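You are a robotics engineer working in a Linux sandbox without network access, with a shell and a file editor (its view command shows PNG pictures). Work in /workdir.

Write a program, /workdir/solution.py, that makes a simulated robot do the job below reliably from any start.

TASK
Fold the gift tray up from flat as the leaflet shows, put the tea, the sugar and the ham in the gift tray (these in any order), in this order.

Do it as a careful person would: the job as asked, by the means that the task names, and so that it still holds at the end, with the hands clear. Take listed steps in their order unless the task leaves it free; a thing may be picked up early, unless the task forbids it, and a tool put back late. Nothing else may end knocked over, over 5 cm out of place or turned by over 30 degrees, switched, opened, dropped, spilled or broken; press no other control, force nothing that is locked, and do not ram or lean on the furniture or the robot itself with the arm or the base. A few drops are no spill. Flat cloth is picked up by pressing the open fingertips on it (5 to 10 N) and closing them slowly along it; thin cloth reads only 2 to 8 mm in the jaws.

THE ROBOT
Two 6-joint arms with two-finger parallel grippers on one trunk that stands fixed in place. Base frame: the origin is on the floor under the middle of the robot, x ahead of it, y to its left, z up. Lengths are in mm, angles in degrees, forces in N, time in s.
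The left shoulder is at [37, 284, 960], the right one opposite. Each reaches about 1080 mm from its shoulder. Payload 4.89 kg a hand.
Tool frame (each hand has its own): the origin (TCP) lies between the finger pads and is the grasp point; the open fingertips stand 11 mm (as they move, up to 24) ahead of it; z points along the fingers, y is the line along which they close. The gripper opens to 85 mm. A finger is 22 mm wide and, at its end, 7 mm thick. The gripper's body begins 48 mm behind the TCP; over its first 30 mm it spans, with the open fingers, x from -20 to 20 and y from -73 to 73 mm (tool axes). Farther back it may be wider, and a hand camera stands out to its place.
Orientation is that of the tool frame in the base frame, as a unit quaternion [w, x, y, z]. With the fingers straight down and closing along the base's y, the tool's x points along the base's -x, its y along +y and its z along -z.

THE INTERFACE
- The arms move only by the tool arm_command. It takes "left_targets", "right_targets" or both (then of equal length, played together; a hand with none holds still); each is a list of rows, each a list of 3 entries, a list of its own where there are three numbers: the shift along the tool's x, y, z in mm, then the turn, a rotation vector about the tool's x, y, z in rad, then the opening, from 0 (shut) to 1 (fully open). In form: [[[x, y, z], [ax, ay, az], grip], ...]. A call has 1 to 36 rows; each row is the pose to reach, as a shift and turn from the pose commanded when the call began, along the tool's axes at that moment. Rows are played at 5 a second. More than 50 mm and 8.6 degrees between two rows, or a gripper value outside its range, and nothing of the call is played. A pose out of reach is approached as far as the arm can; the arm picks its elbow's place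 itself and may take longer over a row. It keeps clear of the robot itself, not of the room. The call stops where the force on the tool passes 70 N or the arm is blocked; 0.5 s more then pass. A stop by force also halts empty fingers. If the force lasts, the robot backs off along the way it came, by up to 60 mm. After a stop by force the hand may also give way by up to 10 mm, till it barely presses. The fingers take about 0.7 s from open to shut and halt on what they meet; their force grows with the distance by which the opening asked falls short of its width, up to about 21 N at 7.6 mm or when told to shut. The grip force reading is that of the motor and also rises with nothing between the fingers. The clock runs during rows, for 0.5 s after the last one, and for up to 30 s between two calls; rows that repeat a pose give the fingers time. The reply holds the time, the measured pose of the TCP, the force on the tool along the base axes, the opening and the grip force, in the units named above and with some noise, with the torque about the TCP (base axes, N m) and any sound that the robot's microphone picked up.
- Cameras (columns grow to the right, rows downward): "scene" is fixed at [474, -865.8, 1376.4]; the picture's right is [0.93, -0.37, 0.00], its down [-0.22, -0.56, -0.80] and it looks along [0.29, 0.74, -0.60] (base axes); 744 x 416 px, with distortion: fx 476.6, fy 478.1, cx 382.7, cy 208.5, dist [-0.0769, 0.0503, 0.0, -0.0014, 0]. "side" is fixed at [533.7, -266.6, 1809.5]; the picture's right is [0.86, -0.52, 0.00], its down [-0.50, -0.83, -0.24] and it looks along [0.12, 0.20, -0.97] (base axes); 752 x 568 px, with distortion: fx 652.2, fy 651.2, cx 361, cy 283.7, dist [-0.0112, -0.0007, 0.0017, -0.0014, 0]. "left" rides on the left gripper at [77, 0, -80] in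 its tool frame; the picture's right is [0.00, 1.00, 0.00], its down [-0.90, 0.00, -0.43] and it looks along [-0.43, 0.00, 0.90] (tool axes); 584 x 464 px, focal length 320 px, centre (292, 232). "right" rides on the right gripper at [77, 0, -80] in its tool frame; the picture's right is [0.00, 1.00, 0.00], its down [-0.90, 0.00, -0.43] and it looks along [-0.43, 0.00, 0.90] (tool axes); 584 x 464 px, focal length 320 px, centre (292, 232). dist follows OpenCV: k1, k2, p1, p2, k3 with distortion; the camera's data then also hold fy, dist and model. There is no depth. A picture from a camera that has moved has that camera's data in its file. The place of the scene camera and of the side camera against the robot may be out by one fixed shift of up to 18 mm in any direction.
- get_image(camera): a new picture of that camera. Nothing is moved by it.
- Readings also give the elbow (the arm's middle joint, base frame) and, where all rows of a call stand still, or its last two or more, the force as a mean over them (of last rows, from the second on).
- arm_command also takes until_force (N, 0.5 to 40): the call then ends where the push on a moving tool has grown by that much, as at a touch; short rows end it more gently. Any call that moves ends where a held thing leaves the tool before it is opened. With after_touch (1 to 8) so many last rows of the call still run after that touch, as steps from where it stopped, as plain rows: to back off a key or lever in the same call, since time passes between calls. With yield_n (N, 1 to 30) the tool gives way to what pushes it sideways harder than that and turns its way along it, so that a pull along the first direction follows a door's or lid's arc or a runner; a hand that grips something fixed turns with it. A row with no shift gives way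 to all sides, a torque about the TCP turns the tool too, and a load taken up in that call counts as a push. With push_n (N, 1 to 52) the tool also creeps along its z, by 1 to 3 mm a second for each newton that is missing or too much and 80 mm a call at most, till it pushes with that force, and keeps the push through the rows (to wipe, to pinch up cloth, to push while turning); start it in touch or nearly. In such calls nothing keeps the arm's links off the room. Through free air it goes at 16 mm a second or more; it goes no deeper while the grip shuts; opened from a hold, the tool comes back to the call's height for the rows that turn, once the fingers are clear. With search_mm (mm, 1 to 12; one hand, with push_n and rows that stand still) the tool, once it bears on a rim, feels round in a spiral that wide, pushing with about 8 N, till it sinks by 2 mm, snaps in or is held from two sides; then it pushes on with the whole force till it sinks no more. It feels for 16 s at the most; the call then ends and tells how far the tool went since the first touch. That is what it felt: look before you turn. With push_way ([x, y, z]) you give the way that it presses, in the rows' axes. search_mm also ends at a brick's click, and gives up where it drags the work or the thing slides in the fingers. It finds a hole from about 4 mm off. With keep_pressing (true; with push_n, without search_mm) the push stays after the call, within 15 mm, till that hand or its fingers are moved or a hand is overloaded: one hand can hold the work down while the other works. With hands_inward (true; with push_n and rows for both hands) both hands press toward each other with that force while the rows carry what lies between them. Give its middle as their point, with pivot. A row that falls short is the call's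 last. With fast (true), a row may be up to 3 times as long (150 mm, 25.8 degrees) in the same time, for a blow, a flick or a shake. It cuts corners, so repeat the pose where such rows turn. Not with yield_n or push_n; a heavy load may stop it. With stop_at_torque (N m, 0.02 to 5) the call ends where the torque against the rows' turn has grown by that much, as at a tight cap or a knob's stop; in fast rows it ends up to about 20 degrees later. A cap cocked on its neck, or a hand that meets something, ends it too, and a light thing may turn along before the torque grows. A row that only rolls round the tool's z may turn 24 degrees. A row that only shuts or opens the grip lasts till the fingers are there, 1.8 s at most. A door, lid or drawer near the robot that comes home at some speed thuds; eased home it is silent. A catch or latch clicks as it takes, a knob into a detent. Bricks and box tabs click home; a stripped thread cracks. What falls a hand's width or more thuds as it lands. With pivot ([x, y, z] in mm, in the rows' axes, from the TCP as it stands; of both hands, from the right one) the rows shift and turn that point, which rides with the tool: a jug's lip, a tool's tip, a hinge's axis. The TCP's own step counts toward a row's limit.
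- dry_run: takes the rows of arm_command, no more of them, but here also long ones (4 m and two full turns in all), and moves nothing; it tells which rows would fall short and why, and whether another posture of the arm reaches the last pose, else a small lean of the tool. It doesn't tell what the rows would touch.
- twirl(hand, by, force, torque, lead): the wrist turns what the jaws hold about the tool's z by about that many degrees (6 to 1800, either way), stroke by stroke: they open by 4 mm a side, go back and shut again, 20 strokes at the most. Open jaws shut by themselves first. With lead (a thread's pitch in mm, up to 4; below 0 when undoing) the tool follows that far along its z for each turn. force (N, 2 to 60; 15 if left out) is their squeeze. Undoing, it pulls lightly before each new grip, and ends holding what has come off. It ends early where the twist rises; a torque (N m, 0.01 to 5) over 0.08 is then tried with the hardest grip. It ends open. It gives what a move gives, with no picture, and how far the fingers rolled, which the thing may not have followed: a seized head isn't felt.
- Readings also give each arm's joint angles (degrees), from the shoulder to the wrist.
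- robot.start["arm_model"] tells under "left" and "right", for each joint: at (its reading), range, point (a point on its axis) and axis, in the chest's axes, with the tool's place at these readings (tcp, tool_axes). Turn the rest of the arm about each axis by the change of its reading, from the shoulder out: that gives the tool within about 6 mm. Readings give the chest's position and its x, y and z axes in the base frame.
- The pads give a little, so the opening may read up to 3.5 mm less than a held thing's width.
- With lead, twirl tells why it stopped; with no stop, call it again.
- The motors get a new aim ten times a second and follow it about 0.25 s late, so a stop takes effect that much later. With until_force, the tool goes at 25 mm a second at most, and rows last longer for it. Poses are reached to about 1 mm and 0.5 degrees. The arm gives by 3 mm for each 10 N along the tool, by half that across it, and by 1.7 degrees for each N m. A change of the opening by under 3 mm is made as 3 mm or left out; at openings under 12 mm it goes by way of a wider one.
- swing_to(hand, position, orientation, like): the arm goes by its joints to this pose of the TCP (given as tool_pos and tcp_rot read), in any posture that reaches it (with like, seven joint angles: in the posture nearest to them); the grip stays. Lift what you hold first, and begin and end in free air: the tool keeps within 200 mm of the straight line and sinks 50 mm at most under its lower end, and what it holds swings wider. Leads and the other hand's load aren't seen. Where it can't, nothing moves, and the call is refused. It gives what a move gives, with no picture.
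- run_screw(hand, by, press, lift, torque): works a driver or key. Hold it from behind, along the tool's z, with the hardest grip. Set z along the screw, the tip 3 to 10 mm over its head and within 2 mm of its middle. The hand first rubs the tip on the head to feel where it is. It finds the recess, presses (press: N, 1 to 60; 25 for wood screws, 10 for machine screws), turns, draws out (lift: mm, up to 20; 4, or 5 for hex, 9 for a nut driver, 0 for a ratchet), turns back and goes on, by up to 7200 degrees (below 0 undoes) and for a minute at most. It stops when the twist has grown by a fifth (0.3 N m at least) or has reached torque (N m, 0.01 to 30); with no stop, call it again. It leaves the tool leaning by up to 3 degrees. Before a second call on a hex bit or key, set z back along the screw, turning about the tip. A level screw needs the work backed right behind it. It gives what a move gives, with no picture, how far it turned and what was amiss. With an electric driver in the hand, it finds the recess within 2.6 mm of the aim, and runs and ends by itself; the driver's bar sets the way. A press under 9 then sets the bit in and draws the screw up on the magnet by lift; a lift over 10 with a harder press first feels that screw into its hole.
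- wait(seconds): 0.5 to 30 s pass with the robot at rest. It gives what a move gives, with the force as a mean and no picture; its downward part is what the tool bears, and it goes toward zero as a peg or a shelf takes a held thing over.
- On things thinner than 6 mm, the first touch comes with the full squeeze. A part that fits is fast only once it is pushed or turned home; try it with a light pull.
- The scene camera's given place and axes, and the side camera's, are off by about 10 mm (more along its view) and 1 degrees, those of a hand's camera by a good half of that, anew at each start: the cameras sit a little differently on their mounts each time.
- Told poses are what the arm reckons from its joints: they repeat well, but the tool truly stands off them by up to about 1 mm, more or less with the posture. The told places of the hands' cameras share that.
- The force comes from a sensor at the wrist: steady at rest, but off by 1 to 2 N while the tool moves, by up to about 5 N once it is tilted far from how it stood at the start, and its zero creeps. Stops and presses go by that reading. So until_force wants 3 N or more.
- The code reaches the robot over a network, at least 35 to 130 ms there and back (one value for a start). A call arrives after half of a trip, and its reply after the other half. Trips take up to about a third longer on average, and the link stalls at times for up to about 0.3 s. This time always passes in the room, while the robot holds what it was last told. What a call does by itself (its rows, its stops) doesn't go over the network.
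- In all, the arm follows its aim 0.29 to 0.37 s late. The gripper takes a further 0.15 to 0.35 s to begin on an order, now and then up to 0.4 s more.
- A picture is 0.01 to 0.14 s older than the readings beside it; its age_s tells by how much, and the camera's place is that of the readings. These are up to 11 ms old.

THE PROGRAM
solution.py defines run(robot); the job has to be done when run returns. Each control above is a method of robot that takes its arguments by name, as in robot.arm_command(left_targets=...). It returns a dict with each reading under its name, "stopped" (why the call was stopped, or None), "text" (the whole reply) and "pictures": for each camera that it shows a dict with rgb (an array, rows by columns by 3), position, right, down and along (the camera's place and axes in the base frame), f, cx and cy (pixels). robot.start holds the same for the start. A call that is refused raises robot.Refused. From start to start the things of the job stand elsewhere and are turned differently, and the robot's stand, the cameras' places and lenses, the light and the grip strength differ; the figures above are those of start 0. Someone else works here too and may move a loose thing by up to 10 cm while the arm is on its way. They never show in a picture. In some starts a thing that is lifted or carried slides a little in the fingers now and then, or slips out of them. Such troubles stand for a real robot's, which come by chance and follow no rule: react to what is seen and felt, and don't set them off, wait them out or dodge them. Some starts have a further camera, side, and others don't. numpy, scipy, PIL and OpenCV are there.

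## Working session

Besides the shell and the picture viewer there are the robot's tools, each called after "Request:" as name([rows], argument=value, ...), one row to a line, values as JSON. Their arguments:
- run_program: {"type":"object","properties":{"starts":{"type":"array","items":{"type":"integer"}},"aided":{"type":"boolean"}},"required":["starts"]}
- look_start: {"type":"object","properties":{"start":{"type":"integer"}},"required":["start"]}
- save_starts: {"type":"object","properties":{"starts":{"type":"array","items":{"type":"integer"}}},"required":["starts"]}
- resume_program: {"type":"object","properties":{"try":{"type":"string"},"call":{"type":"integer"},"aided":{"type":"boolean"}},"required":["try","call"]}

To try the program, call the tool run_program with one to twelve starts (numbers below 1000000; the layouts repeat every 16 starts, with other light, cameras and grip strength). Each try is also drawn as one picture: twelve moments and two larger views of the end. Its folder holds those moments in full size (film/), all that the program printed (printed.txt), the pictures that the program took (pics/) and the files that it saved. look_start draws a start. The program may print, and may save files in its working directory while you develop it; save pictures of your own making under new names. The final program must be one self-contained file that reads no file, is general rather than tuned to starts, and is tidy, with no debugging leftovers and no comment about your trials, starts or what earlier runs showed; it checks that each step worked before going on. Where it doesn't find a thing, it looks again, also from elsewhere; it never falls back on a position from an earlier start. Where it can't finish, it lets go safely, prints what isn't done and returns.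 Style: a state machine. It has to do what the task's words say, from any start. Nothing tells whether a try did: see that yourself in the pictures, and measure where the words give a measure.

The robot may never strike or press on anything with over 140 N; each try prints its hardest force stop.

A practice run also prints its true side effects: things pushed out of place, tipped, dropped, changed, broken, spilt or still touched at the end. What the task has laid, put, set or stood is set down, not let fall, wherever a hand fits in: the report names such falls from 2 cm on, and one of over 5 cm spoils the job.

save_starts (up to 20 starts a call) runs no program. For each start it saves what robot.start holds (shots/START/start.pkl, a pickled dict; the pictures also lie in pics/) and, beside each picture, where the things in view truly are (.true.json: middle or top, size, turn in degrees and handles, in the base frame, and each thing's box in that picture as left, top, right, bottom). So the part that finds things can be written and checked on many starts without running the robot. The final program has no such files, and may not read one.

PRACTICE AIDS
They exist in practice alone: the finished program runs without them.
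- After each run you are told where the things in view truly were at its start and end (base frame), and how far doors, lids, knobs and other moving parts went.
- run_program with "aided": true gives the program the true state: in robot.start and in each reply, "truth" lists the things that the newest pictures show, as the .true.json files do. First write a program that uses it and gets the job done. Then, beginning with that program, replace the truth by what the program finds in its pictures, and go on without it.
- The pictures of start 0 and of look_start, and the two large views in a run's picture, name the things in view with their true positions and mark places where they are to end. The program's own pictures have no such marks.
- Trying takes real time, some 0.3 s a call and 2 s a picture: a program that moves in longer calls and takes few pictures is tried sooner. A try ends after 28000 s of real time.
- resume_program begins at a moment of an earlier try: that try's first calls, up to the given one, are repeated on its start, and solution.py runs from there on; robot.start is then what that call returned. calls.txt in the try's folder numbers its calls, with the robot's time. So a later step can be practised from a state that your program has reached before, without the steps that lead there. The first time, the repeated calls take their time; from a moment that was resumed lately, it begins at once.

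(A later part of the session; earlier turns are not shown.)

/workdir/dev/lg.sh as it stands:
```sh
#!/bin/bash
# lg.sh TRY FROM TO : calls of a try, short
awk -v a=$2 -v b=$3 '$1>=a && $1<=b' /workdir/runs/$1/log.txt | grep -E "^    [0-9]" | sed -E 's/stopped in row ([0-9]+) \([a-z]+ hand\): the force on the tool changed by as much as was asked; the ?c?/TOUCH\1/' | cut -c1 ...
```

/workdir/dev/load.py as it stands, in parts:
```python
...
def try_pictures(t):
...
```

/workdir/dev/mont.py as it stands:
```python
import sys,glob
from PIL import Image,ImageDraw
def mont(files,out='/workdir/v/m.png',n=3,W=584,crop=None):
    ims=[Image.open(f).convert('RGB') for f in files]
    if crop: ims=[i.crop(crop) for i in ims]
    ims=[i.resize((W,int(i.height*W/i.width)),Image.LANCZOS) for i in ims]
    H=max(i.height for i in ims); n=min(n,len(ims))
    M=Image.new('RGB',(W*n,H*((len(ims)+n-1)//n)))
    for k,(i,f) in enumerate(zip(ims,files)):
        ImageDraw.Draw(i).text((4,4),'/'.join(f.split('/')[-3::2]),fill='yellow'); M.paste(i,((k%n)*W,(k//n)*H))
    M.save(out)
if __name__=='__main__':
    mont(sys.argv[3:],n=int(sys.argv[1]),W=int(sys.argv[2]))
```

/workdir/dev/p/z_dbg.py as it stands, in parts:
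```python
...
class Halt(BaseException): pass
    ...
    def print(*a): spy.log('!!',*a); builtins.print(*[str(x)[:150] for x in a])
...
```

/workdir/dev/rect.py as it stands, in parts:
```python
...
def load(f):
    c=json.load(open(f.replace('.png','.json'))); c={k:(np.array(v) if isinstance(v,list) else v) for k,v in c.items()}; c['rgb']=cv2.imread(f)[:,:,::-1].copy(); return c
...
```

```bash
cd /workdir; head -5 runs/029_start12/printed.txt | cut -c1-900; python3 - <<'E'
import pickle,numpy as np
for k in range(16):
    try: s=pickle.load(open(f'shots/{k}/start.pkl','rb'))
    except Exception as e: print(k,e); continue
    print(k,s['left_tool_pos'],s['right_tool_pos'],s.get('chest position') or s.get('chest_position'))
E
python3 dev/mont.py 2 744 shots/{12,3,4,15}/pics/000_scene.png
```

```text
lean 45 -> left hand would fall short: row 3 (row 3: the arm would meet the robot's body; short by 26.0 mm and 0.0 degrees; no clear posture reaches the last pose from here; it does with the tool turned by [-8.0, 10.0, -7.0] degrees about the base axes)
lean 35 -> every row is in reach
lean 25 -> every row is in reach
lean 15 -> every row is in reach
t: 115.1
0 [679.3, 178.0, 975.4] [525.7, -336.6, 978.7] [0.1, 0.0, 959.9]
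1 [552.3, 91.0, 1057.0] [577.4, -461.1, 1060.1] [-0.1, 0.1, 960.1]
2 [594.7, 146.0, 1063.4] [561.1, -302.7, 1012.6] [-0.1, 0.2, 959.8]
3 [609.3, 187.3, 982.6] [507.1, -239.3, 1061.3] [0.2, 0.1, 960.1]
4 [522.1, 204.5, 1077.3] [594.9, -305.7, 974.0] [0.1, 0.1, 960.0]
5 [539.3, 258.8, 1050.5] [563.7, -266.1, 1047.5] [0.1, -0.0, 960.0]
6 [579.2, 194.2, 1066.8] [535.6, -359.9, 1068.8] [0.1, -0.1, 960.0]
7 [558.7, 264.0, 981.7] [517.0, -215.8, 1026.8] [-0.1, 0.1, 959.9]
8 [556.0, 69.3, 1067.7] [515.0, -327.5, 1067.9] [-0.1, -0.0, 960.0]
9 [572.6, 272.3, 985.5] [522.8, -202.9, 1036.6] [-0.1, -0.1, 960.0]
10 [644.1, 59.0, 984.8] [618.0, -514.3, 978.8] [0.1, 0.0, 960.0]
11 [550.9, 105.8, 1021.5] [517.8, -339.8, 1057.0] [0.0, 0.1, 960.2]
12 [602.1, 158.6, 1050.3] [511.5, -340.3, 996.7] [-0.1, -0.1, 960.0]
13 [641.6, 79.5, 1003.7] [516.2, -339.3, 1045.1] [-0.1, -0.1, 960.1]
14 [550.9, 235.8, 986.6] [677.1, -404.4, 987.7] [0.2, -0.1, 960.1]
15 [550.6, 103.6, 996.0] [532.8, -318.4, 1023.1] [-0.0, 0.0, 959.9]
```

View /workdir/v/m.png

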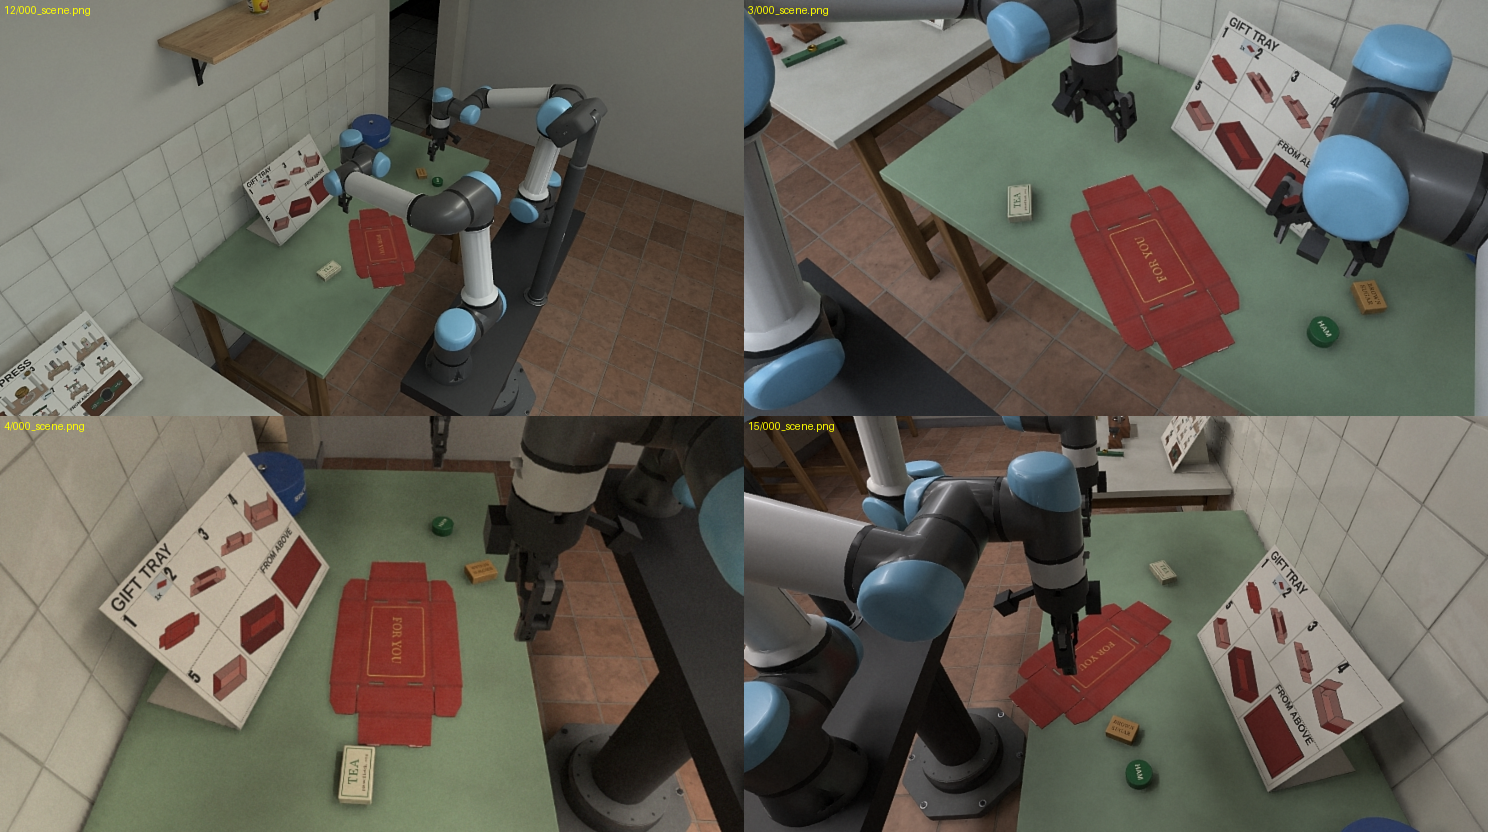

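```bash
cd /workdir; dev/lg.sh 028_start1 1 54 100 | sed -E 's/ w -?0 -?0 .*//' ; python3 - <<'E'
import sys; sys.path.insert(0,'/workdir/dev')
from load import *
from mont import mont
P,h=try_pictures('028_start1'); print(h)
sel=[(n,f) for n,c,p,t,f in P if 12<n<=38]; print([n for n,f in sel])
mont([f for n,f in sel],n=4,W=440)
E
```

```text
    1 t3 l7 [ 499.8  230.1 1129.7] F[-0.2 -0.1 -0.3] w0.0 r7 [ 499.9 -230.  1130.3] F[ 0.2 -0.2 -0.2
    2 picture left
    3 picture right
    4 t6 l5 [ 689.1  249.9 1130.9] F[-0.3  0.  -0.8] w0.0 r5 [ 689.4 -249.6 1131.4] F[ 0.1 -0.1 -0.3
    5 t8 r1 [ 690.5 -250.5 1128.4] F[-0.2  0.1  0.1] w0.0 
    6 t8 r1 [ 690.  -249.5 1130.3] F[-0.1 -0.2 -0.5] w0.0 
    7 picture left
    8 picture right
    9 t12 l7 [499.9 260.2 943.3] F[-0.1  0.  -0.6] w0.0 
    10 t14 r5 [ 621.3 -138.3  980. ] F[ 0.2 -0.5  0. ] w0.0 
    11 picture right
    12 t17 r11 [ 605.5 -124.4  979.7] F[0.4 0.2 0. ] w0.0 
    13 picture right
    14 t21 r14 [ 600.5 -137.7  793.2] F[-0.4 -0.1  0.5] w0.0 
    15 t23 r14 [ 600.8 -137.7  766.9] F[0.1 0.4 0.7] w0.0 until_force=4.0 TOUCH8
    16 t25 r6 [ 600.3 -137.9  899.1] F[ 0.   0.1 -0.5] w0.0 
    17 t26 r3 [ 618.1 -137.   990.2] F[ 0.  -0.4 -0.1] w0.0 
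    18 picture right
    19 t29 r9 [ 611.7 -169.   900.2] F[-0.2  0.6  0.2] w0.0 
    20 picture right
    21 t32 r10 [ 639.8 -136.4  870.3] F[-0.2  0.1 -0.1] w0.0 
    22 picture right
    23 t33 r2 [ 639.8 -136.5  898.9] F[ 0.2  0.3 -0.6] w0.0 
    24 t36 r9 [ 612.3 -105.1  900.1] F[ 0.4 -0.3  0.2] w0.0 
    25 picture right
    26 t39 r10 [ 498.5 -477.3  953.1] F[ 0.   0.3 -0.2] w0.0 
    27 t40 r1 [ 500.5 -475.8  954. ] F[-0.2  0.  -0.1] w0.0 
    28 t42 l11 [ 618.3 -136.8  988.8] F[-0.1  0.4  0. ] w0.0 
    29 t43 l1 [ 619.5 -136.4  990.2] F[-0.5  0.7  0. ] w0.0 
    30 picture left
    31 t46 l9 [ 613.6 -168.6  900.5] F[-0.2  0.6  0. ] w0.0 
    32 picture left
    33 t49 l10 [ 641.4 -136.3  870.9] F[-0.3  0.5  0.4] w0.0 
    34 picture left
    35 t50 l2 [ 641.3 -136.6  898.9] F[-0.3  0.5 -0.1] w0.0 
    36 t53 l9 [ 613.8 -105.3  900.2] F[-0.4  0.3 -0.1] w0.0 
    37 picture left
    38 t56 l10 [499.9 261.  953.9] F[ 0.2  0.1 -0.4] w0.0 
    39 t59 r11 [ 601.6 -118.4  991.9] F[-0.3 -0.1 -0.3] w0.0 
    40 t60 r1 [ 603.  -119.4  990.1] F[-0.2  0.  -0.3] w0.0 
    41 picture right
    42 t63 r11 [ 499.2 -481.5  954.3] F[ 0.4  0.3 -0.1] w0.0 
    43 t66 l11 [ 617.1 -140.4  991. ] F[ 0.2  0.6 -0.4] w0.0 
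    44 picture left
    45 t68 l9 [ 611.4 -172.1  900.5] F[-0.3  0.3 -0.3] w0.0 
    46 picture left
    47 t71 l10 [ 640.1 -140.   870.7] F[-0.1  0.7  0.4] w0.0 
    48 picture left
    49 t73 l2 [ 639.5 -140.1  898.7] F[-0.2  0.5 -0.6] w0.0 
    50 t75 l9 [ 611.7 -108.5  900.5] F[-0.2  0.6 -0.2] w0.0 
    51 picture left
    52 t78 l10 [499.6 260.1 955.5] F[-0.6  0.2  0. ] w0.0 
    53 t79 l1 [499.8 259.7 953.5] F[-0.3  0.2 -0.1] w0.0 
    54 t82 r11 [ 603.6 -123.5  991. ] F[-0.3 -0.2 -0.1] w0.0 
740.2003791935537
[13, 18, 20, 22, 25, 30, 32, 34, 37]
```

View /workdir/v/m.png

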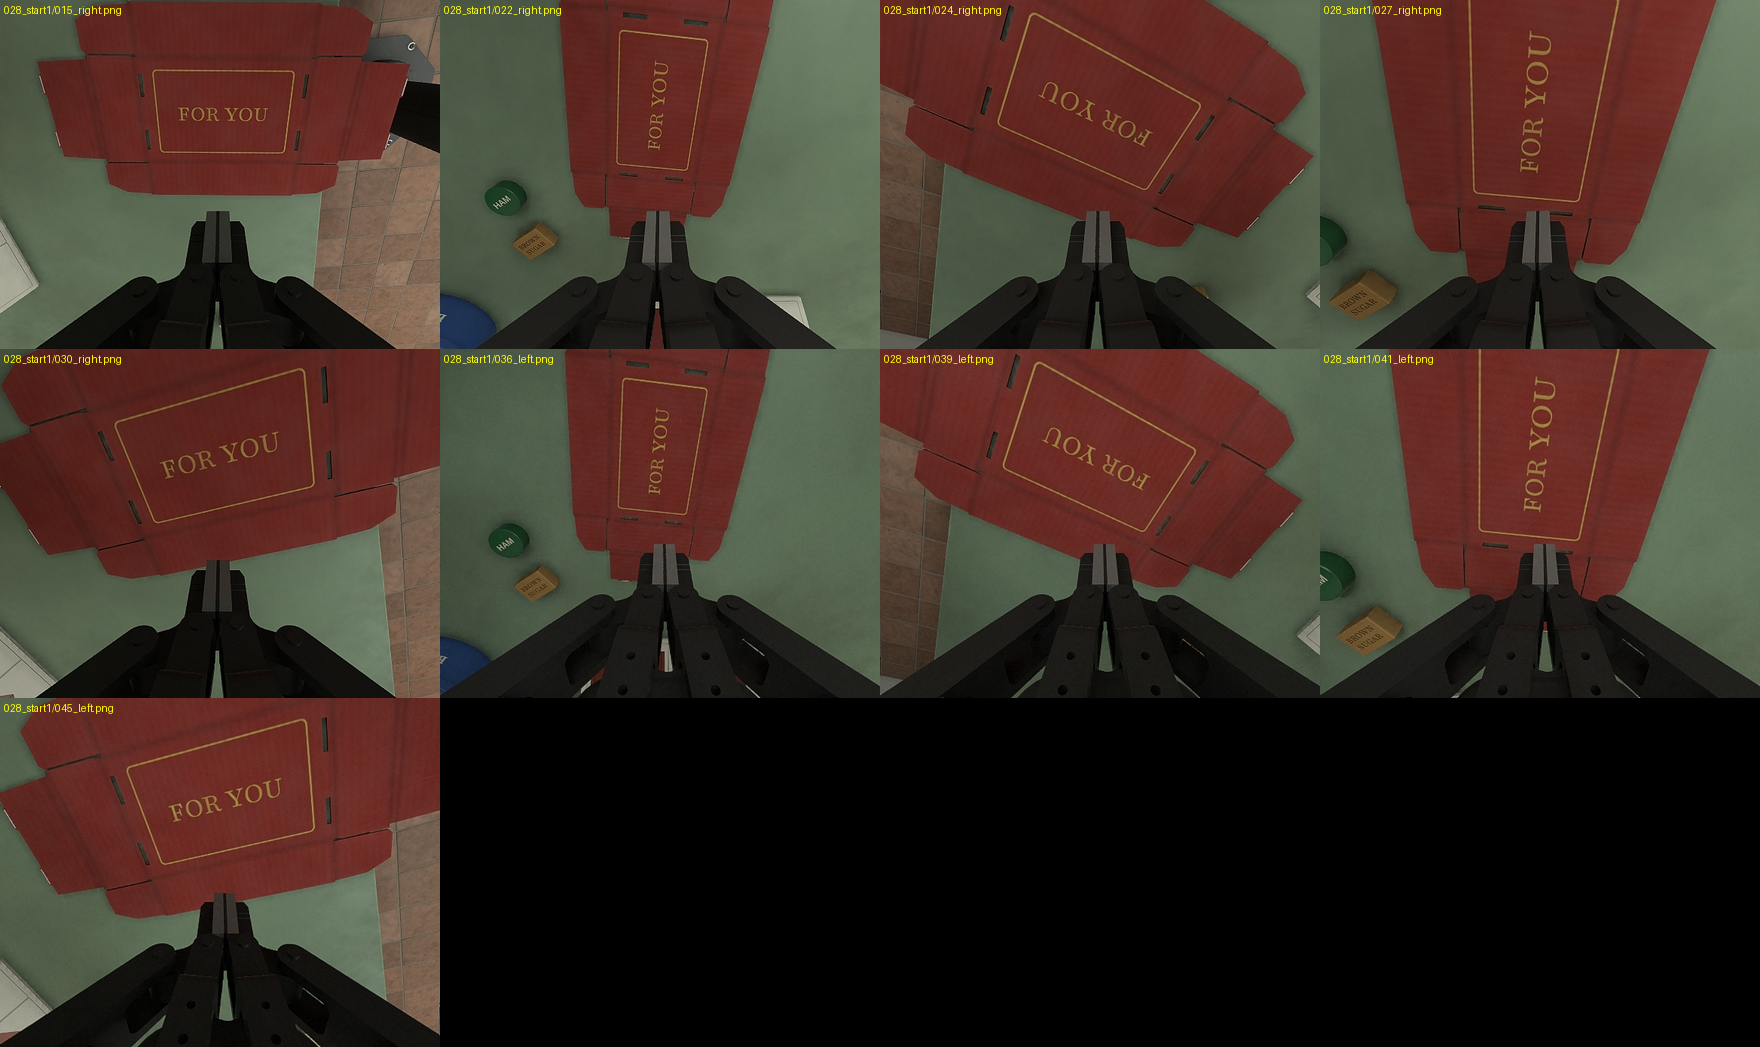

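```bash
cd /workdir; wc -l dev/p/*.py; cat dev/p/a_head.py dev/p/b_arms.py
```

```text
  158 dev/p/a_head.py
  123 dev/p/b_arms.py
  340 dev/p/c_eyes.py
  642 dev/p/d_job.py
   18 dev/p/t_gather.py
   13 dev/p/x_dry.py
    1 dev/p/y_res.py
   80 dev/p/z_dbg.py
 1375 total
"""Fold a gift tray from its flat blank, then put the tea, the sugar and the ham in it.

The blank is slid to the table's front edge, so that a finger can get under its flaps.
One hand holds the base down while the other folds: long walls, ears, outer end walls,
and last the inner end walls, whose tabs are pressed into their slots.  After every step
a hand camera measures the tray, and what it shows chooses the next state.

Lengths are in mm, angles in degrees, forces in N.
"""
from collections import Counter, namedtuple

import cv2
import numpy as np
from scipy.optimize import least_squares
from scipy.spatial.transform import Rotation

X, Y, Z = np.eye(3)
HANDS = ("left", "right")
SIDE = {"left": 1, "right": -1}
HAND = {1: "left", -1: "right"}
OTHER = {"left": "right", "right": "left"}

# The robot.
ARM_BASE = {"left": np.array([60.0, 420.0, 960.0]), "right": np.array([60.0, -420.0, 960.0])}
WRIST_BEHIND_TCP, WRIST_ASIDE, WRIST_LINK, EASY_SPAN = 242.0, 134.0, 100.0, 795.0
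FULL_OPENING = 85.0
FINGER_HALF_WIDTH = 11.0
CAMERA_OFFSET = np.array([77.0, 0.0, -80.0])
ROWS_PER_CALL = 36

# The blank, in its own frame: u runs along it, v across it, both from its middle.
CARD = 3.0
BASE_U, BASE_V = 108.0, 66.5
GOLD_U, GOLD_V = 86.3, 53.0
WALL, WALL_TOP, INNER_WALL = 55.0, 7.0, 54.0
EAR_U = 105.0
EAR_OUTLINE = np.array([(0, 2), (62.5, 2), (62.5, 36.5), (38, 50.5), (0, 52.5)])
BLANK_OUTLINE = np.array([(227, 62), (168, 120), (-168, 120), (-227, 62),
                          (-227, -62), (-168, -120), (168, -120), (227, -62)], float)
FRONT, BACK = 1, -1

# The goods: size (length, width, height), tint against the table top, the side that the
# jaws span, and the place (u, v) in the tray.
Kind = namedtuple("Kind", "size tint spread span place")
GOODS = {
    "tea": Kind((88, 50, 21), (0.15, 0.02), (0.075, 0.07), 50, (38, 0)),
    "ham": Kind((52, 52, 23), (-0.60, -0.25), (0.38, 0.30), 52, (-36, 28)),
    "sugar": Kind((60, 44, 21), (0.42, -0.33), (0.14, 0.17), 60, (-33, -30)),
}


class Setback(Exception):
    """A step didn't go as planned; the job looks again and tries anew."""


# ------------------------------------------------------------------------------- geometry

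Pose = namedtuple("Pose", "position axes opening")


def cos(angle):
    return np.cos(np.radians(angle))


def sin(angle):
    return np.sin(np.radians(angle))


def heading(angle):
    return np.array([cos(angle), sin(angle), 0.0])


def bearing(vector):
    return np.degrees(np.arctan2(vector[1], vector[0]))


def wrap(angle, period=360.0):
    return (angle + period / 2) % period - period / 2


def spin(axis, angle):
    return Rotation.from_rotvec(np.radians(angle) * axis / np.linalg.norm(axis)).as_matrix()


def upright(yaw):
    """Tool axes with the fingers straight down; at yaw 0 the camera is on the robot's side."""
    return spin(Z, yaw) @ np.diag([-1.0, 1.0, -1.0])


def leaning(yaw, toward, angle):
    """Upright tool axes, with the wrist then tipped toward a level direction."""
    return spin(np.cross(Z, toward), angle) @ upright(yaw)


def tip_reach(opening):
    """How far the fingertips stand ahead of the TCP."""
    return np.interp(opening, [0, 20, 40, 60, 75, 85], [23.7, 23.7, 22.2, 18.7, 14.6, 10.8])


def tips_at(point, axes, opening=0.0):
    """The pose that has the middle of the fingertips at a point."""
    return Pose(point - tip_reach(opening) * axes[:, 2], axes, opening)


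def nail_at(point, axes):
    """The pose that has the shut fingertips' edge, the one away from the camera, at a point."""
    return tips_at(point + FINGER_HALF_WIDTH * axes[:, 0], axes)


def raised(pose, by):
    return pose._replace(position=pose.position + by * Z)


def swung(pose, pivot, rotation):
    return Pose(pivot + rotation @ (pose.position - pivot), rotation @ pose.axes, pose.opening)


def yaw_of(pose):
    return bearing(-pose.axes[:, 0])


def span(hand, pose):
    """How far the arm's two long links have to stretch for a pose."""
    wrist = pose.position - WRIST_BEHIND_TCP * pose.axes[:, 2] - ARM_BASE[hand]
    return np.hypot(np.sqrt(max(wrist[:2] @ wrist[:2] - WRIST_ASIDE ** 2, 0)) - WRIST_LINK, wrist[2])


def within_reach(hand, pose, pivot, axis=None):
    """The pose, tipped about the pivot toward the arm's base as far as the reach asks."""
    best_axis = np.cross(Z, ARM_BASE[hand] - pivot)
    axis = best_axis if axis is None else np.copysign(1, axis @ best_axis) * axis
    choices = [swung(pose, pivot, spin(axis, angle)) for angle in range(0, 31, 3)]
    return next((choice for choice in choices if span(hand, choice) < EASY_SPAN), choices[-1])


class Frame:
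    """A level frame on the table top; at yaw 0, u points to the left and v to the robot."""

    def __init__(self, origin, yaw):
        self.origin = np.array(origin, float)
        self.yaw = yaw
        self.U, self.V = heading(yaw + 90), heading(yaw + 180)

    def at(self, u, v, z=0.0):
        return self.origin + np.multiply.outer(u, self.U) + np.multiply.outer(v, self.V) + z * Z

    def local(self, points):
        offset = np.asarray(points) - self.origin
        return offset @ self.U, offset @ self.V

    def toward(self, goal, share, turn):
        return Frame(self.origin + share * (goal - self.origin), self.yaw + share * turn)

    def near(self, other, distance, angle):
        return (np.linalg.norm((self.origin - other.origin)[:2]) < distance
                and abs(wrap(self.yaw - other.yaw, 180)) < angle)


# --------------------------------------------------------------------------------- motion

class Arms:
    """Plays paths of poses on one arm or both, and keeps the latest readings."""

    def __init__(self, robot):
        self.robot = robot
        self.reply = robot.start
        self.clicks = 0
        self.aim = {hand: self.measured(hand, min(self.width(hand), FULL_OPENING)) for hand in HANDS}

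    def position(self, hand):
        return np.array(self.reply[hand + "_tool_pos"], float)

    def axes(self, hand):
        w, x, y, z = self.reply[hand + "_tcp_rot"]
        return Rotation.from_quat([x, y, z, w]).as_matrix()

    def force(self, hand):
        return np.array(self.reply[hand + "_ft_force"], float)

    def width(self, hand):
        return float(self.reply[hand + "_width"])

    def measured(self, hand, opening):
        return Pose(self.position(hand), self.axes(hand), opening)

    def tips(self, hand):
        return self.position(hand) + tip_reach(self.width(hand)) * self.axes(hand)[:, 2]

    def take_aim_from_readings(self, hand):
        self.aim[hand] = self.measured(hand, self.aim[hand].opening)

    def subdivide(self, paths, step, turn):
        """Cuts the hands' paths into equally many rows of at most that step and turn."""
        rows = {hand: [] for hand in paths}
        last = {hand: self.aim[hand] for hand in paths}
        for k in range(max(map(len, paths.values()))):
            goal = {hand: path[min(k, len(path) - 1)] for hand, path in paths.items()}
            shift = {hand: goal[hand].position - last[hand].position for hand in paths}
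            twist = {hand: Rotation.from_matrix(last[hand].axes.T @ goal[hand].axes).as_rotvec()
                     for hand in paths}
            need = max(max(np.linalg.norm(shift[hand]) / step, np.degrees(np.linalg.norm(twist[hand])) / turn)
                       for hand in paths)
            count = max(1, int(np.ceil(need - 1e-6)))
            for hand in paths:
                for share in np.arange(1, count + 1) / count:
                    axes = last[hand].axes @ Rotation.from_rotvec(share * twist[hand]).as_matrix()
                    rows[hand].append(Pose(last[hand].position + share * shift[hand], axes, goal[hand].opening))
            last = goal
        return rows

    def targets(self, hand, poses):
        position, axes, _ = self.aim[hand]
        return [[(axes.T @ (pose.position - position)).tolist(),
                 Rotation.from_matrix(axes.T @ pose.axes).as_rotvec().tolist(),
                 float(np.clip(pose.opening / FULL_OPENING, 0, 1))] for pose in poses]

    def play(self, paths, step=40.0, turn=8.0, **options):
        """Plays the paths; returns whether a touch that was asked for ended them."""
        rows = self.subdivide(paths, step, turn)
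        done, count = 0, max(map(len, rows.values()))
        while done < count:
            batch = {hand: rows[hand][done:done + ROWS_PER_CALL] for hand in paths}
            targets = {hand + "_targets": self.targets(hand, batch[hand]) for hand in paths}
            self.reply = self.robot.arm_command(**targets, **options)
            self.clicks += sum(line.count("click") for line in self.reply["text"].splitlines()
                               if line.startswith("heard"))
            stopped = self.reply["stopped"]
            for hand in paths:
                self.aim[hand] = batch[hand][-1]
                if stopped or "push_n" in options:
                    self.take_aim_from_readings(hand)
            if not stopped:
                done += ROWS_PER_CALL
            elif "until_force" in options and "as much as was asked" in stopped:
                return True
            elif "held thing left" in stopped and all(self.aim[hand].opening < 1 for hand in paths):
                done += max(1, int(next(word for word in stopped.split() if word.isdigit())) - 1)
            else:
                raise Setback(stopped)
        return False

    def go(self, hand, path, **options):
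        return self.play({hand: path}, **options)

    def fly(self, paths, step=40.0):
        """Plays paths that end in free air, and makes sure that the hands get there."""
        self.play(paths, step)
        for _ in range(3):
            astray = [hand for hand in paths if self.miss(hand, paths[hand][-1]) > 1.5]
            if not astray:
                return
            for hand in astray:
                self.take_aim_from_readings(hand)
            self.play({hand: paths[hand][-1:] for hand in astray}, step)
        if any(self.miss(hand, paths[hand][-1]) > 4 for hand in paths):
            for hand in paths:
                self.take_aim_from_readings(hand)
            raise Setback("a pose is out of reach")

    def miss(self, hand, pose):
        twist = Rotation.from_matrix(self.axes(hand).T @ pose.axes).magnitude()
        return max(np.linalg.norm(self.position(hand) - pose.position), 1.5 * np.degrees(twist))

    def set_opening(self, hand, opening):
        self.go(hand, [self.aim[hand]._replace(opening=opening)] * 2)

    def touch(self, hand, pose, force=4.0):
        """Comes down to a pose, ever more slowly; returns whether something was met."""
        room = self.aim[hand].position[2] - pose.position[2]
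        return self.go(hand, [raised(pose, by) for by in range(16, -1, -2) if by < room], step=5.0,
                       until_force=force)

    def press(self, hand, force, rows=4):
        """Presses straight down, and keeps pressing till that hand moves again."""
        self.go(hand, [self.aim[hand]] * rows, push_n=force, keep_pressing=True,
                push_way=(self.aim[hand].axes.T @ -Z).tolist())

    def wait(self, seconds):
        self.reply = self.robot.wait(seconds=seconds)
```

```bash
cd /workdir; cat dev/p/c_eyes.py
```

```text
# ---------------------------------------------------------------------------------- sight

class Picture:
    """A hand camera's picture.

    Its colours are kept as tints: log red/green and log blue/green, less those of the
    table top, which takes out the light and the camera's cast.  The mount is the
    camera's error (shift and rotation vector in its own axes), found by calibration.
    """

    def __init__(self, data, mount):
        self.told_position = np.array(data["position"], float)
        self.told_axes = np.column_stack([data["right"], data["down"], data["along"]])
        self.focal, self.centre = data["f"], np.array([data["cx"], data["cy"]], float)
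        self.set_mount(mount)
        log = np.log(cv2.GaussianBlur(np.asarray(data["rgb"], np.float32), (0, 0), 0.7) + 4)
        tint = np.dstack([log[..., 0] - log[..., 1], log[..., 2] - log[..., 1], log[..., 1]])
        green = (tint[..., 0] < -0.02) & (tint[..., 0] > -0.35) & (tint[..., 1] < -0.1)
        if green.mean() < 0.01:
            raise Setback("the table isn't in view")
        self.tint = tint - np.median(tint[green], axis=0)

    def set_mount(self, mount):
        self.position = self.told_position + self.told_axes @ mount[:3]
        self.axes = self.told_axes @ Rotation.from_rotvec(np.radians(mount[3:])).as_matrix()

    def project(self, points):
        seen = (points - self.position) @ self.axes
        return self.centre + self.focal * seen[..., :2] / np.maximum(seen[..., 2:], 1.0)

    def on_plane(self, pixels, height):
        rays = np.column_stack([(pixels - self.centre) / self.focal, np.ones(len(pixels))]) @ self.axes.T
        return self.position + rays * (height - self.position[2]) / rays[:, 2:]

    def sample(self, points):
        """The tints at a two-dimensional array of points; NaN outside the picture."""
        pixels = self.project(points).astype(np.float32)
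        return cv2.remap(self.tint, pixels[..., 0], pixels[..., 1], cv2.INTER_LINEAR,
                         borderValue=(np.nan,) * 3)


class Grid:
    """A square of a level plane; columns run along x and rows along y."""

    def __init__(self, middle, half_size, cell):
        self.cell = cell
        self.corner = np.array(middle, float) - half_size * (X + Y)
        steps = np.arange(0, 2 * half_size, cell)
        self.points = self.corner + steps[None, :, None] * X + steps[:, None, None] * Y

    def point(self, column, row):
        return self.corner + self.cell * (column * X + row * Y)


def is_card(tint):
    return tint[..., 0] > 0.7


def is_table(tint):
    return (abs(tint[..., 0]) < 0.07) & (abs(tint[..., 1]) < 0.09)


def is_floor(tint):
    return (tint[..., 0] > 0.25) & (tint[..., 0] < 0.6) & (tint[..., 1] > -0.14)


def disc(radius):
    return cv2.getStructuringElement(cv2.MORPH_ELLIPSE, (2 * int(radius) + 1,) * 2)


def largest_patch(mask):
    _, labels, stats, _ = cv2.connectedComponentsWithStats(mask.astype(np.uint8))
    if len(stats) < 2:
        return np.zeros_like(mask, bool)
    return labels == 1 + np.argmax(stats[1:, cv2.CC_STAT_AREA])


def table_height(pictures):
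    """The height at which the pictures agree best on where the card lies."""
    middle = np.mean([picture.position for picture in pictures], axis=0)

    def agreement(height):
        grid = Grid([middle[0] + 200, middle[1], height], 500, 5)
        tints = [picture.sample(grid.points) for picture in pictures]
        card = sum(is_card(tint).astype(int) for tint in tints)
        table = sum(is_table(tint).astype(int) for tint in tints)
        agreed = np.sum(card * (card - 1) / 2)
        return agreed / (agreed + np.sum(card * table) + 100)

    height = max(np.arange(middle[2] - 700, middle[2] - 250, 5), key=agreement)
    return height if agreement(height) > 0.5 else None


def find_card(pictures, grid):
    """The middle of the biggest patch of red card, or None."""
    patch = largest_patch(np.any([is_card(picture.sample(grid.points)) for picture in pictures], axis=0))
    return grid.points[patch].mean(axis=0) if patch.sum() * grid.cell ** 2 > 15000 else None


def find_edge(pictures, grid):
    """A frame on the table's front edge, with v pointing off the table; or None."""
    points = []
    for picture in pictures:
        tint = picture.sample(grid.points)
        table = cv2.blur(is_table(tint).astype(np.float32), (9, 1))
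        floor = cv2.blur(is_floor(tint).astype(np.float32), (9, 1))
        step = np.minimum(table[:, 12:], floor[:, :-12])
        for row in np.flatnonzero(step.max(axis=1) > 0.7):
            columns = np.flatnonzero(step[row] > 0.7)
            points.append(grid.point(columns[columns < columns[0] + 12].mean() + 6, row))
    if len(points) * grid.cell < 100:
        return None
    x, y = np.array(points)[:, :2].T
    line = least_squares(lambda p: np.r_[p[0] + p[1] * y - x, 300 * p[1]], [np.median(x), 0.0],
                         loss="cauchy", f_scale=3.0).x
    return Frame([line[0], 0.0, grid.corner[2]], -np.degrees(np.arctan(line[1])))


def gold_line():
    """Points (u, v) along the gold border printed on the base, and its normal at each."""
    points, normals = [], []
    for sign in (1, -1):
        for u in np.linspace(-GOLD_U + 8, GOLD_U - 8, 32):
            points.append((u, sign * GOLD_V))
            normals.append((0, sign))
        for v in np.linspace(-GOLD_V + 8, GOLD_V - 8, 20):
            points.append((sign * GOLD_U, v))
            normals.append((sign, 0))
    return np.array(points), np.array(normals, float)


GOLD_POINTS, GOLD_NORMALS = gold_line()


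def search_gold(picture, middle):
    """The rough frame of the gold border somewhere around a point of the table top."""
    grid = Grid(middle + CARD * Z, 260, 1.0)
    red = np.nan_to_num(picture.sample(grid.points)[..., 0])
    ground = cv2.morphologyEx(red, cv2.MORPH_CLOSE, disc(3))
    lines = np.clip((ground - red - 0.08) / 0.15, 0, 1) * (ground > 0.75)
    lines = cv2.GaussianBlur(lines.astype(np.float32), (0, 0), 2.0)[::2, ::2]
    best = (-1.0, None)
    for yaw in range(-90, 90, 2):
        spots = np.round(Frame(0 * Z, yaw).at(*GOLD_POINTS.T)[:, :2] / 2).astype(int) + 52
        stencil = np.zeros((105, 105), np.float32)
        stencil[spots[:, 1], spots[:, 0]] = 1
        _, score, _, (column, row) = cv2.minMaxLoc(cv2.matchTemplate(lines, stencil, cv2.TM_CCORR))
        if score > best[0]:
            best = score, Frame(grid.point(2 * (column + 52), 2 * (row + 52)) - CARD * Z, yaw)
    return best[1]


def trace_gold(picture, frame, reach):
    """Which points of the border show within reach of where the frame has them, and their pixels."""
    across = np.arange(-reach - 3, reach + 3.1, 0.5)
    spots = GOLD_POINTS[:, None] + across[:, None] * GOLD_NORMALS[:, None]
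    red = np.nan_to_num(picture.sample(frame.at(spots[..., 0], spots[..., 1], CARD))[..., 0])
    ground = np.minimum(red[:, :-12], red[:, 12:])
    dip = np.where(ground > 0.75, ground - red[:, 6:-6], 0)
    which = np.flatnonzero(dip.max(axis=1) > 0.12)
    peak = dip[which].argmax(axis=1)[:, None]
    weight = np.clip(dip[which] - dip[which].max(axis=1, keepdims=True) / 2, 0, None)
    weight *= abs(np.arange(dip.shape[1]) - peak) <= 4
    offset = weight @ across[6:-6] / weight.sum(axis=1)
    found = GOLD_POINTS[which] + offset[:, None] * GOLD_NORMALS[which]
    return which, picture.project(frame.at(*found.T, CARD))


def gold_misfit(picture, frame, which, pixels):
    seen = np.column_stack(frame.local(picture.on_plane(pixels, frame.origin[2] + CARD)))
    return np.sum((seen - GOLD_POINTS[which]) * GOLD_NORMALS[which], axis=1)


def fit_gold(picture, frame, reaches, tolerance=1.0):
    """A rough frame made exact by the gold border; None if too little of that is seen."""
    height = frame.origin[2]
    for reach in reaches:
        which, pixels = trace_gold(picture, frame, reach)
        if len(which) < 30:
            return None
        fit = least_squares(lambda p: gold_misfit(picture, Frame([p[0], p[1], height], p[2]), which, pixels),
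                            [*frame.origin[:2], frame.yaw], loss="soft_l1", f_scale=tolerance / 2)
        frame = Frame([*fit.x[:2], height], wrap(fit.x[2], 180))
    normals = GOLD_NORMALS[which][abs(fit.fun) < tolerance]
    return frame if len(normals) >= 35 and np.count_nonzero(normals, axis=0).min() >= 8 else None


def find_tray(picture, middle, tolerance=1.0):
    """The tray's frame, from the gold border on its base; None if that isn't seen."""
    return fit_gold(picture, search_gold(picture, middle), (6, 4), tolerance)


def fit_mount(views, frame):
    """The camera's mount from its pictures of the blank at rest; None if they disagree."""
    def misfits(p):
        for picture, trace in views:
            picture.set_mount(p[:6])
            yield gold_misfit(picture, Frame([p[6], p[7], frame.origin[2]], p[8]), *trace)

    slack = np.array([6.0, 6.0, 6.0, 0.6, 0.6, 0.6])
    fit = least_squares(lambda p: np.concatenate([*misfits(p), p[:6] / slack]),
                        np.r_[np.zeros(6), frame.origin[:2], frame.yaw], loss="soft_l1", f_scale=0.7)
    worst = max(np.percentile(abs(misfit), 75) for misfit in misfits(fit.x))
    return fit.x[:6] if worst < 1.0 and np.all(abs(fit.x[:6]) < 4 * slack) else None


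# An end's three hinges (outer wall, wall top, inner wall) in each of its states.
END_SHAPES = ([("flat", (0, 0, 0))]
              + [("flat" if a < 25 else "raised", (a, 2, 2)) for a in range(10, 80, 5)]
              + [("loose", (a, 45, 55)) for a in range(45, 76, 5)]
              + [("rolled", (90, 90, 90))])
Folds = namedtuple("Folds", "walls ears ends")
FOLDED = Folds({FRONT: 90, BACK: 90}, {(end, side): 90 for end in (1, -1) for side in (FRONT, BACK)},
               {1: END_SHAPES[-1], -1: END_SHAPES[-1]})


def wall_axes(frame, side, angle):
    """The directions up a long wall and square to it, toward the tray's inside."""
    return side * cos(angle) * frame.V + sin(angle) * Z, cos(angle) * Z - side * sin(angle) * frame.V


def ear_corners(frame, folds, end, side):
    up, inward = wall_axes(frame, side, folds.walls[side])
    along = end * cos(folds.ears[end, side]) * frame.U + sin(folds.ears[end, side]) * inward
    return frame.at(end * EAR_U, side * BASE_V, CARD / 2) + EAR_OUTLINE @ np.array([along, up])


def panels(frame, folds):
    """The corners of every panel of the tray."""
    yield frame.at(BASE_U * np.array([1, 1, -1, -1]), BASE_V * np.array([1, -1, -1, 1]), CARD / 2)
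    for side, angle in folds.walls.items():
        feet = frame.at(np.array([EAR_U, -EAR_U]), side * BASE_V, CARD / 2)
        yield np.vstack([feet, feet[::-1] + WALL * wall_axes(frame, side, angle)[0]])
    for end, side in folds.ears:
        yield ear_corners(frame, folds, end, side)
    for end, (_, hinges) in folds.ends.items():
        foot = frame.at(end * BASE_U, 0, CARD / 2)
        for angle, length, half in zip(np.cumsum(hinges), (WALL, WALL_TOP, INNER_WALL), (67.5, 65, 62)):
            head = foot + length * (end * cos(angle) * frame.U + sin(angle) * Z)
            yield np.array([foot, foot, head, head]) + half * np.outer([1, -1, -1, 1], frame.V)
            foot = head


def outline(picture, frame, folds):
    """The pixels that the tray would cover."""
    mask = np.zeros(picture.tint.shape[:2], np.uint8)
    for corners in panels(frame, folds):
        cv2.fillConvexPoly(mask, np.round(8 * picture.project(corners)).astype(np.int32), 1, shift=3)
    return mask.astype(bool)


def card_evidence(picture):
    """One where the picture shows card, minus one where it shows table or floor, else zero."""
    return is_card(picture.tint).astype(np.float32) - (is_table(picture.tint) | is_floor(picture.tint))


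def follow_folded_tray(picture, frame):
    """The folded tray's frame, from its outline near the given one; None if that doesn't fit."""
    card = card_evidence(picture)

    def fit(candidate):
        return np.sum(card, where=outline(picture, candidate, FOLDED))

    for step in (32, 16, 8, 4, 2, 1, 0.5):
        while True:
            moves = [Frame(frame.at(step * u, step * v), frame.yaw + step * turn / 2)
                     for u, v, turn in np.vstack([np.zeros(3), np.eye(3), -np.eye(3)])]
            frame = max(moves, key=fit)
            if frame is moves[0]:
                break
    covered = card[outline(picture, frame, FOLDED)]
    if covered.size < 10000 or np.mean(covered > 0) < 0.25 or np.mean(covered < 0) > 0.2:
        return None
    return fit_gold(picture, frame, (4,)) or Frame(frame.origin, wrap(frame.yaw, 180))


def measure_folds(picture, frame):
    """The hinge angles that fit the picture best: the red outline, and the ears' pale cut edges."""
    card = card_evidence(picture)
    pale = cv2.morphologyEx(picture.tint[..., 0], cv2.MORPH_BLACKHAT, disc(5))
    pale = cv2.GaussianBlur(np.clip(pale - 0.15, 0, 0.4), (0, 0), 1.5)
    folds = Folds({FRONT: 45, BACK: 45}, dict.fromkeys(FOLDED.ears, 0), dict.fromkeys(FOLDED.ends, END_SHAPES[0]))

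    def outline_fit(_):
        return np.sum(card, where=outline(picture, frame, folds))

    def ear_fit(key):
        tip, bend, root = ear_corners(frame, folds, *key)[2:]
        edge = picture.project(np.vstack([np.linspace(tip, bend, 8), np.linspace(bend, root, 12)[:8]]))
        return outline_fit(key) + 1000 * cv2.remap(pale, *edge.T[..., None].astype(np.float32), cv2.INTER_LINEAR).mean()

    for _ in range(2):
        for part, choices, fit in ((folds.walls, range(0, 101, 2), outline_fit), (folds.ends, END_SHAPES, outline_fit),
                                   (folds.ears, range(-60, 121, 4), ear_fit)):
            for key in part:
                scores = []
                for part[key] in choices:
                    scores.append(fit(key))
                part[key] = choices[int(np.argmax(scores))]
    return folds


def goods_mask(picture, name, grid):
    """Where on the grid the top of that thing shows, with its print filled in."""
    kind = GOODS[name]
    tint = picture.sample(grid.points + kind.size[2] * Z)
    mask = np.all(abs(tint[..., :2] - kind.tint) < kind.spread, axis=-1).astype(np.uint8)
    mask = cv2.medianBlur(mask, 3)
    mask = cv2.morphologyEx(mask, cv2.MORPH_CLOSE, disc(max(1, 3 / grid.cell)))
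    contours, _ = cv2.findContours(mask, cv2.RETR_EXTERNAL, cv2.CHAIN_APPROX_SIMPLE)
    cv2.drawContours(mask, contours, -1, 1, cv2.FILLED)
    return cv2.morphologyEx(mask, cv2.MORPH_OPEN, disc(6 / grid.cell))


def shows_in_tray(picture, name, frame):
    grid = Grid(frame.origin + CARD * Z, 130, 1.0)
    u, v = frame.local(grid.points)
    area = np.sum(goods_mask(picture, name, grid), where=(abs(u) < BASE_U - 8) & (abs(v) < BASE_V - 2))
    return area > 0.3 * np.prod(GOODS[name].size[:2])


def find_goods(picture, name, grid):
    """Every (misfit, frame) at which the picture shows that thing; u runs along its length."""
    length, width, height = GOODS[name].size
    mask = goods_mask(picture, name, grid)
    found = []
    for contour in cv2.findContours(mask, cv2.RETR_EXTERNAL, cv2.CHAIN_APPROX_SIMPLE)[0]:
        middle, sides, angle = cv2.minAreaRect(contour)
        for quarter in (0, 1):
            frame = Frame(grid.point(*middle), wrap(angle + 90 * quarter - 90, 180))
            seen = (np.roll(sides, quarter) + 1) * grid.cell
            camera = np.array(frame.local(picture.position))
            slant = height / (picture.position[2] - frame.origin[2])
            flank = np.clip(abs(camera) - seen / 2, 0, None) * slant
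            misfit = np.abs(seen - flank - (length, width)).max()
            if misfit < 14:
                found.append((misfit, Frame(frame.at(*(-np.sign(camera) * flank / 2)), frame.yaw)))
    return found
```

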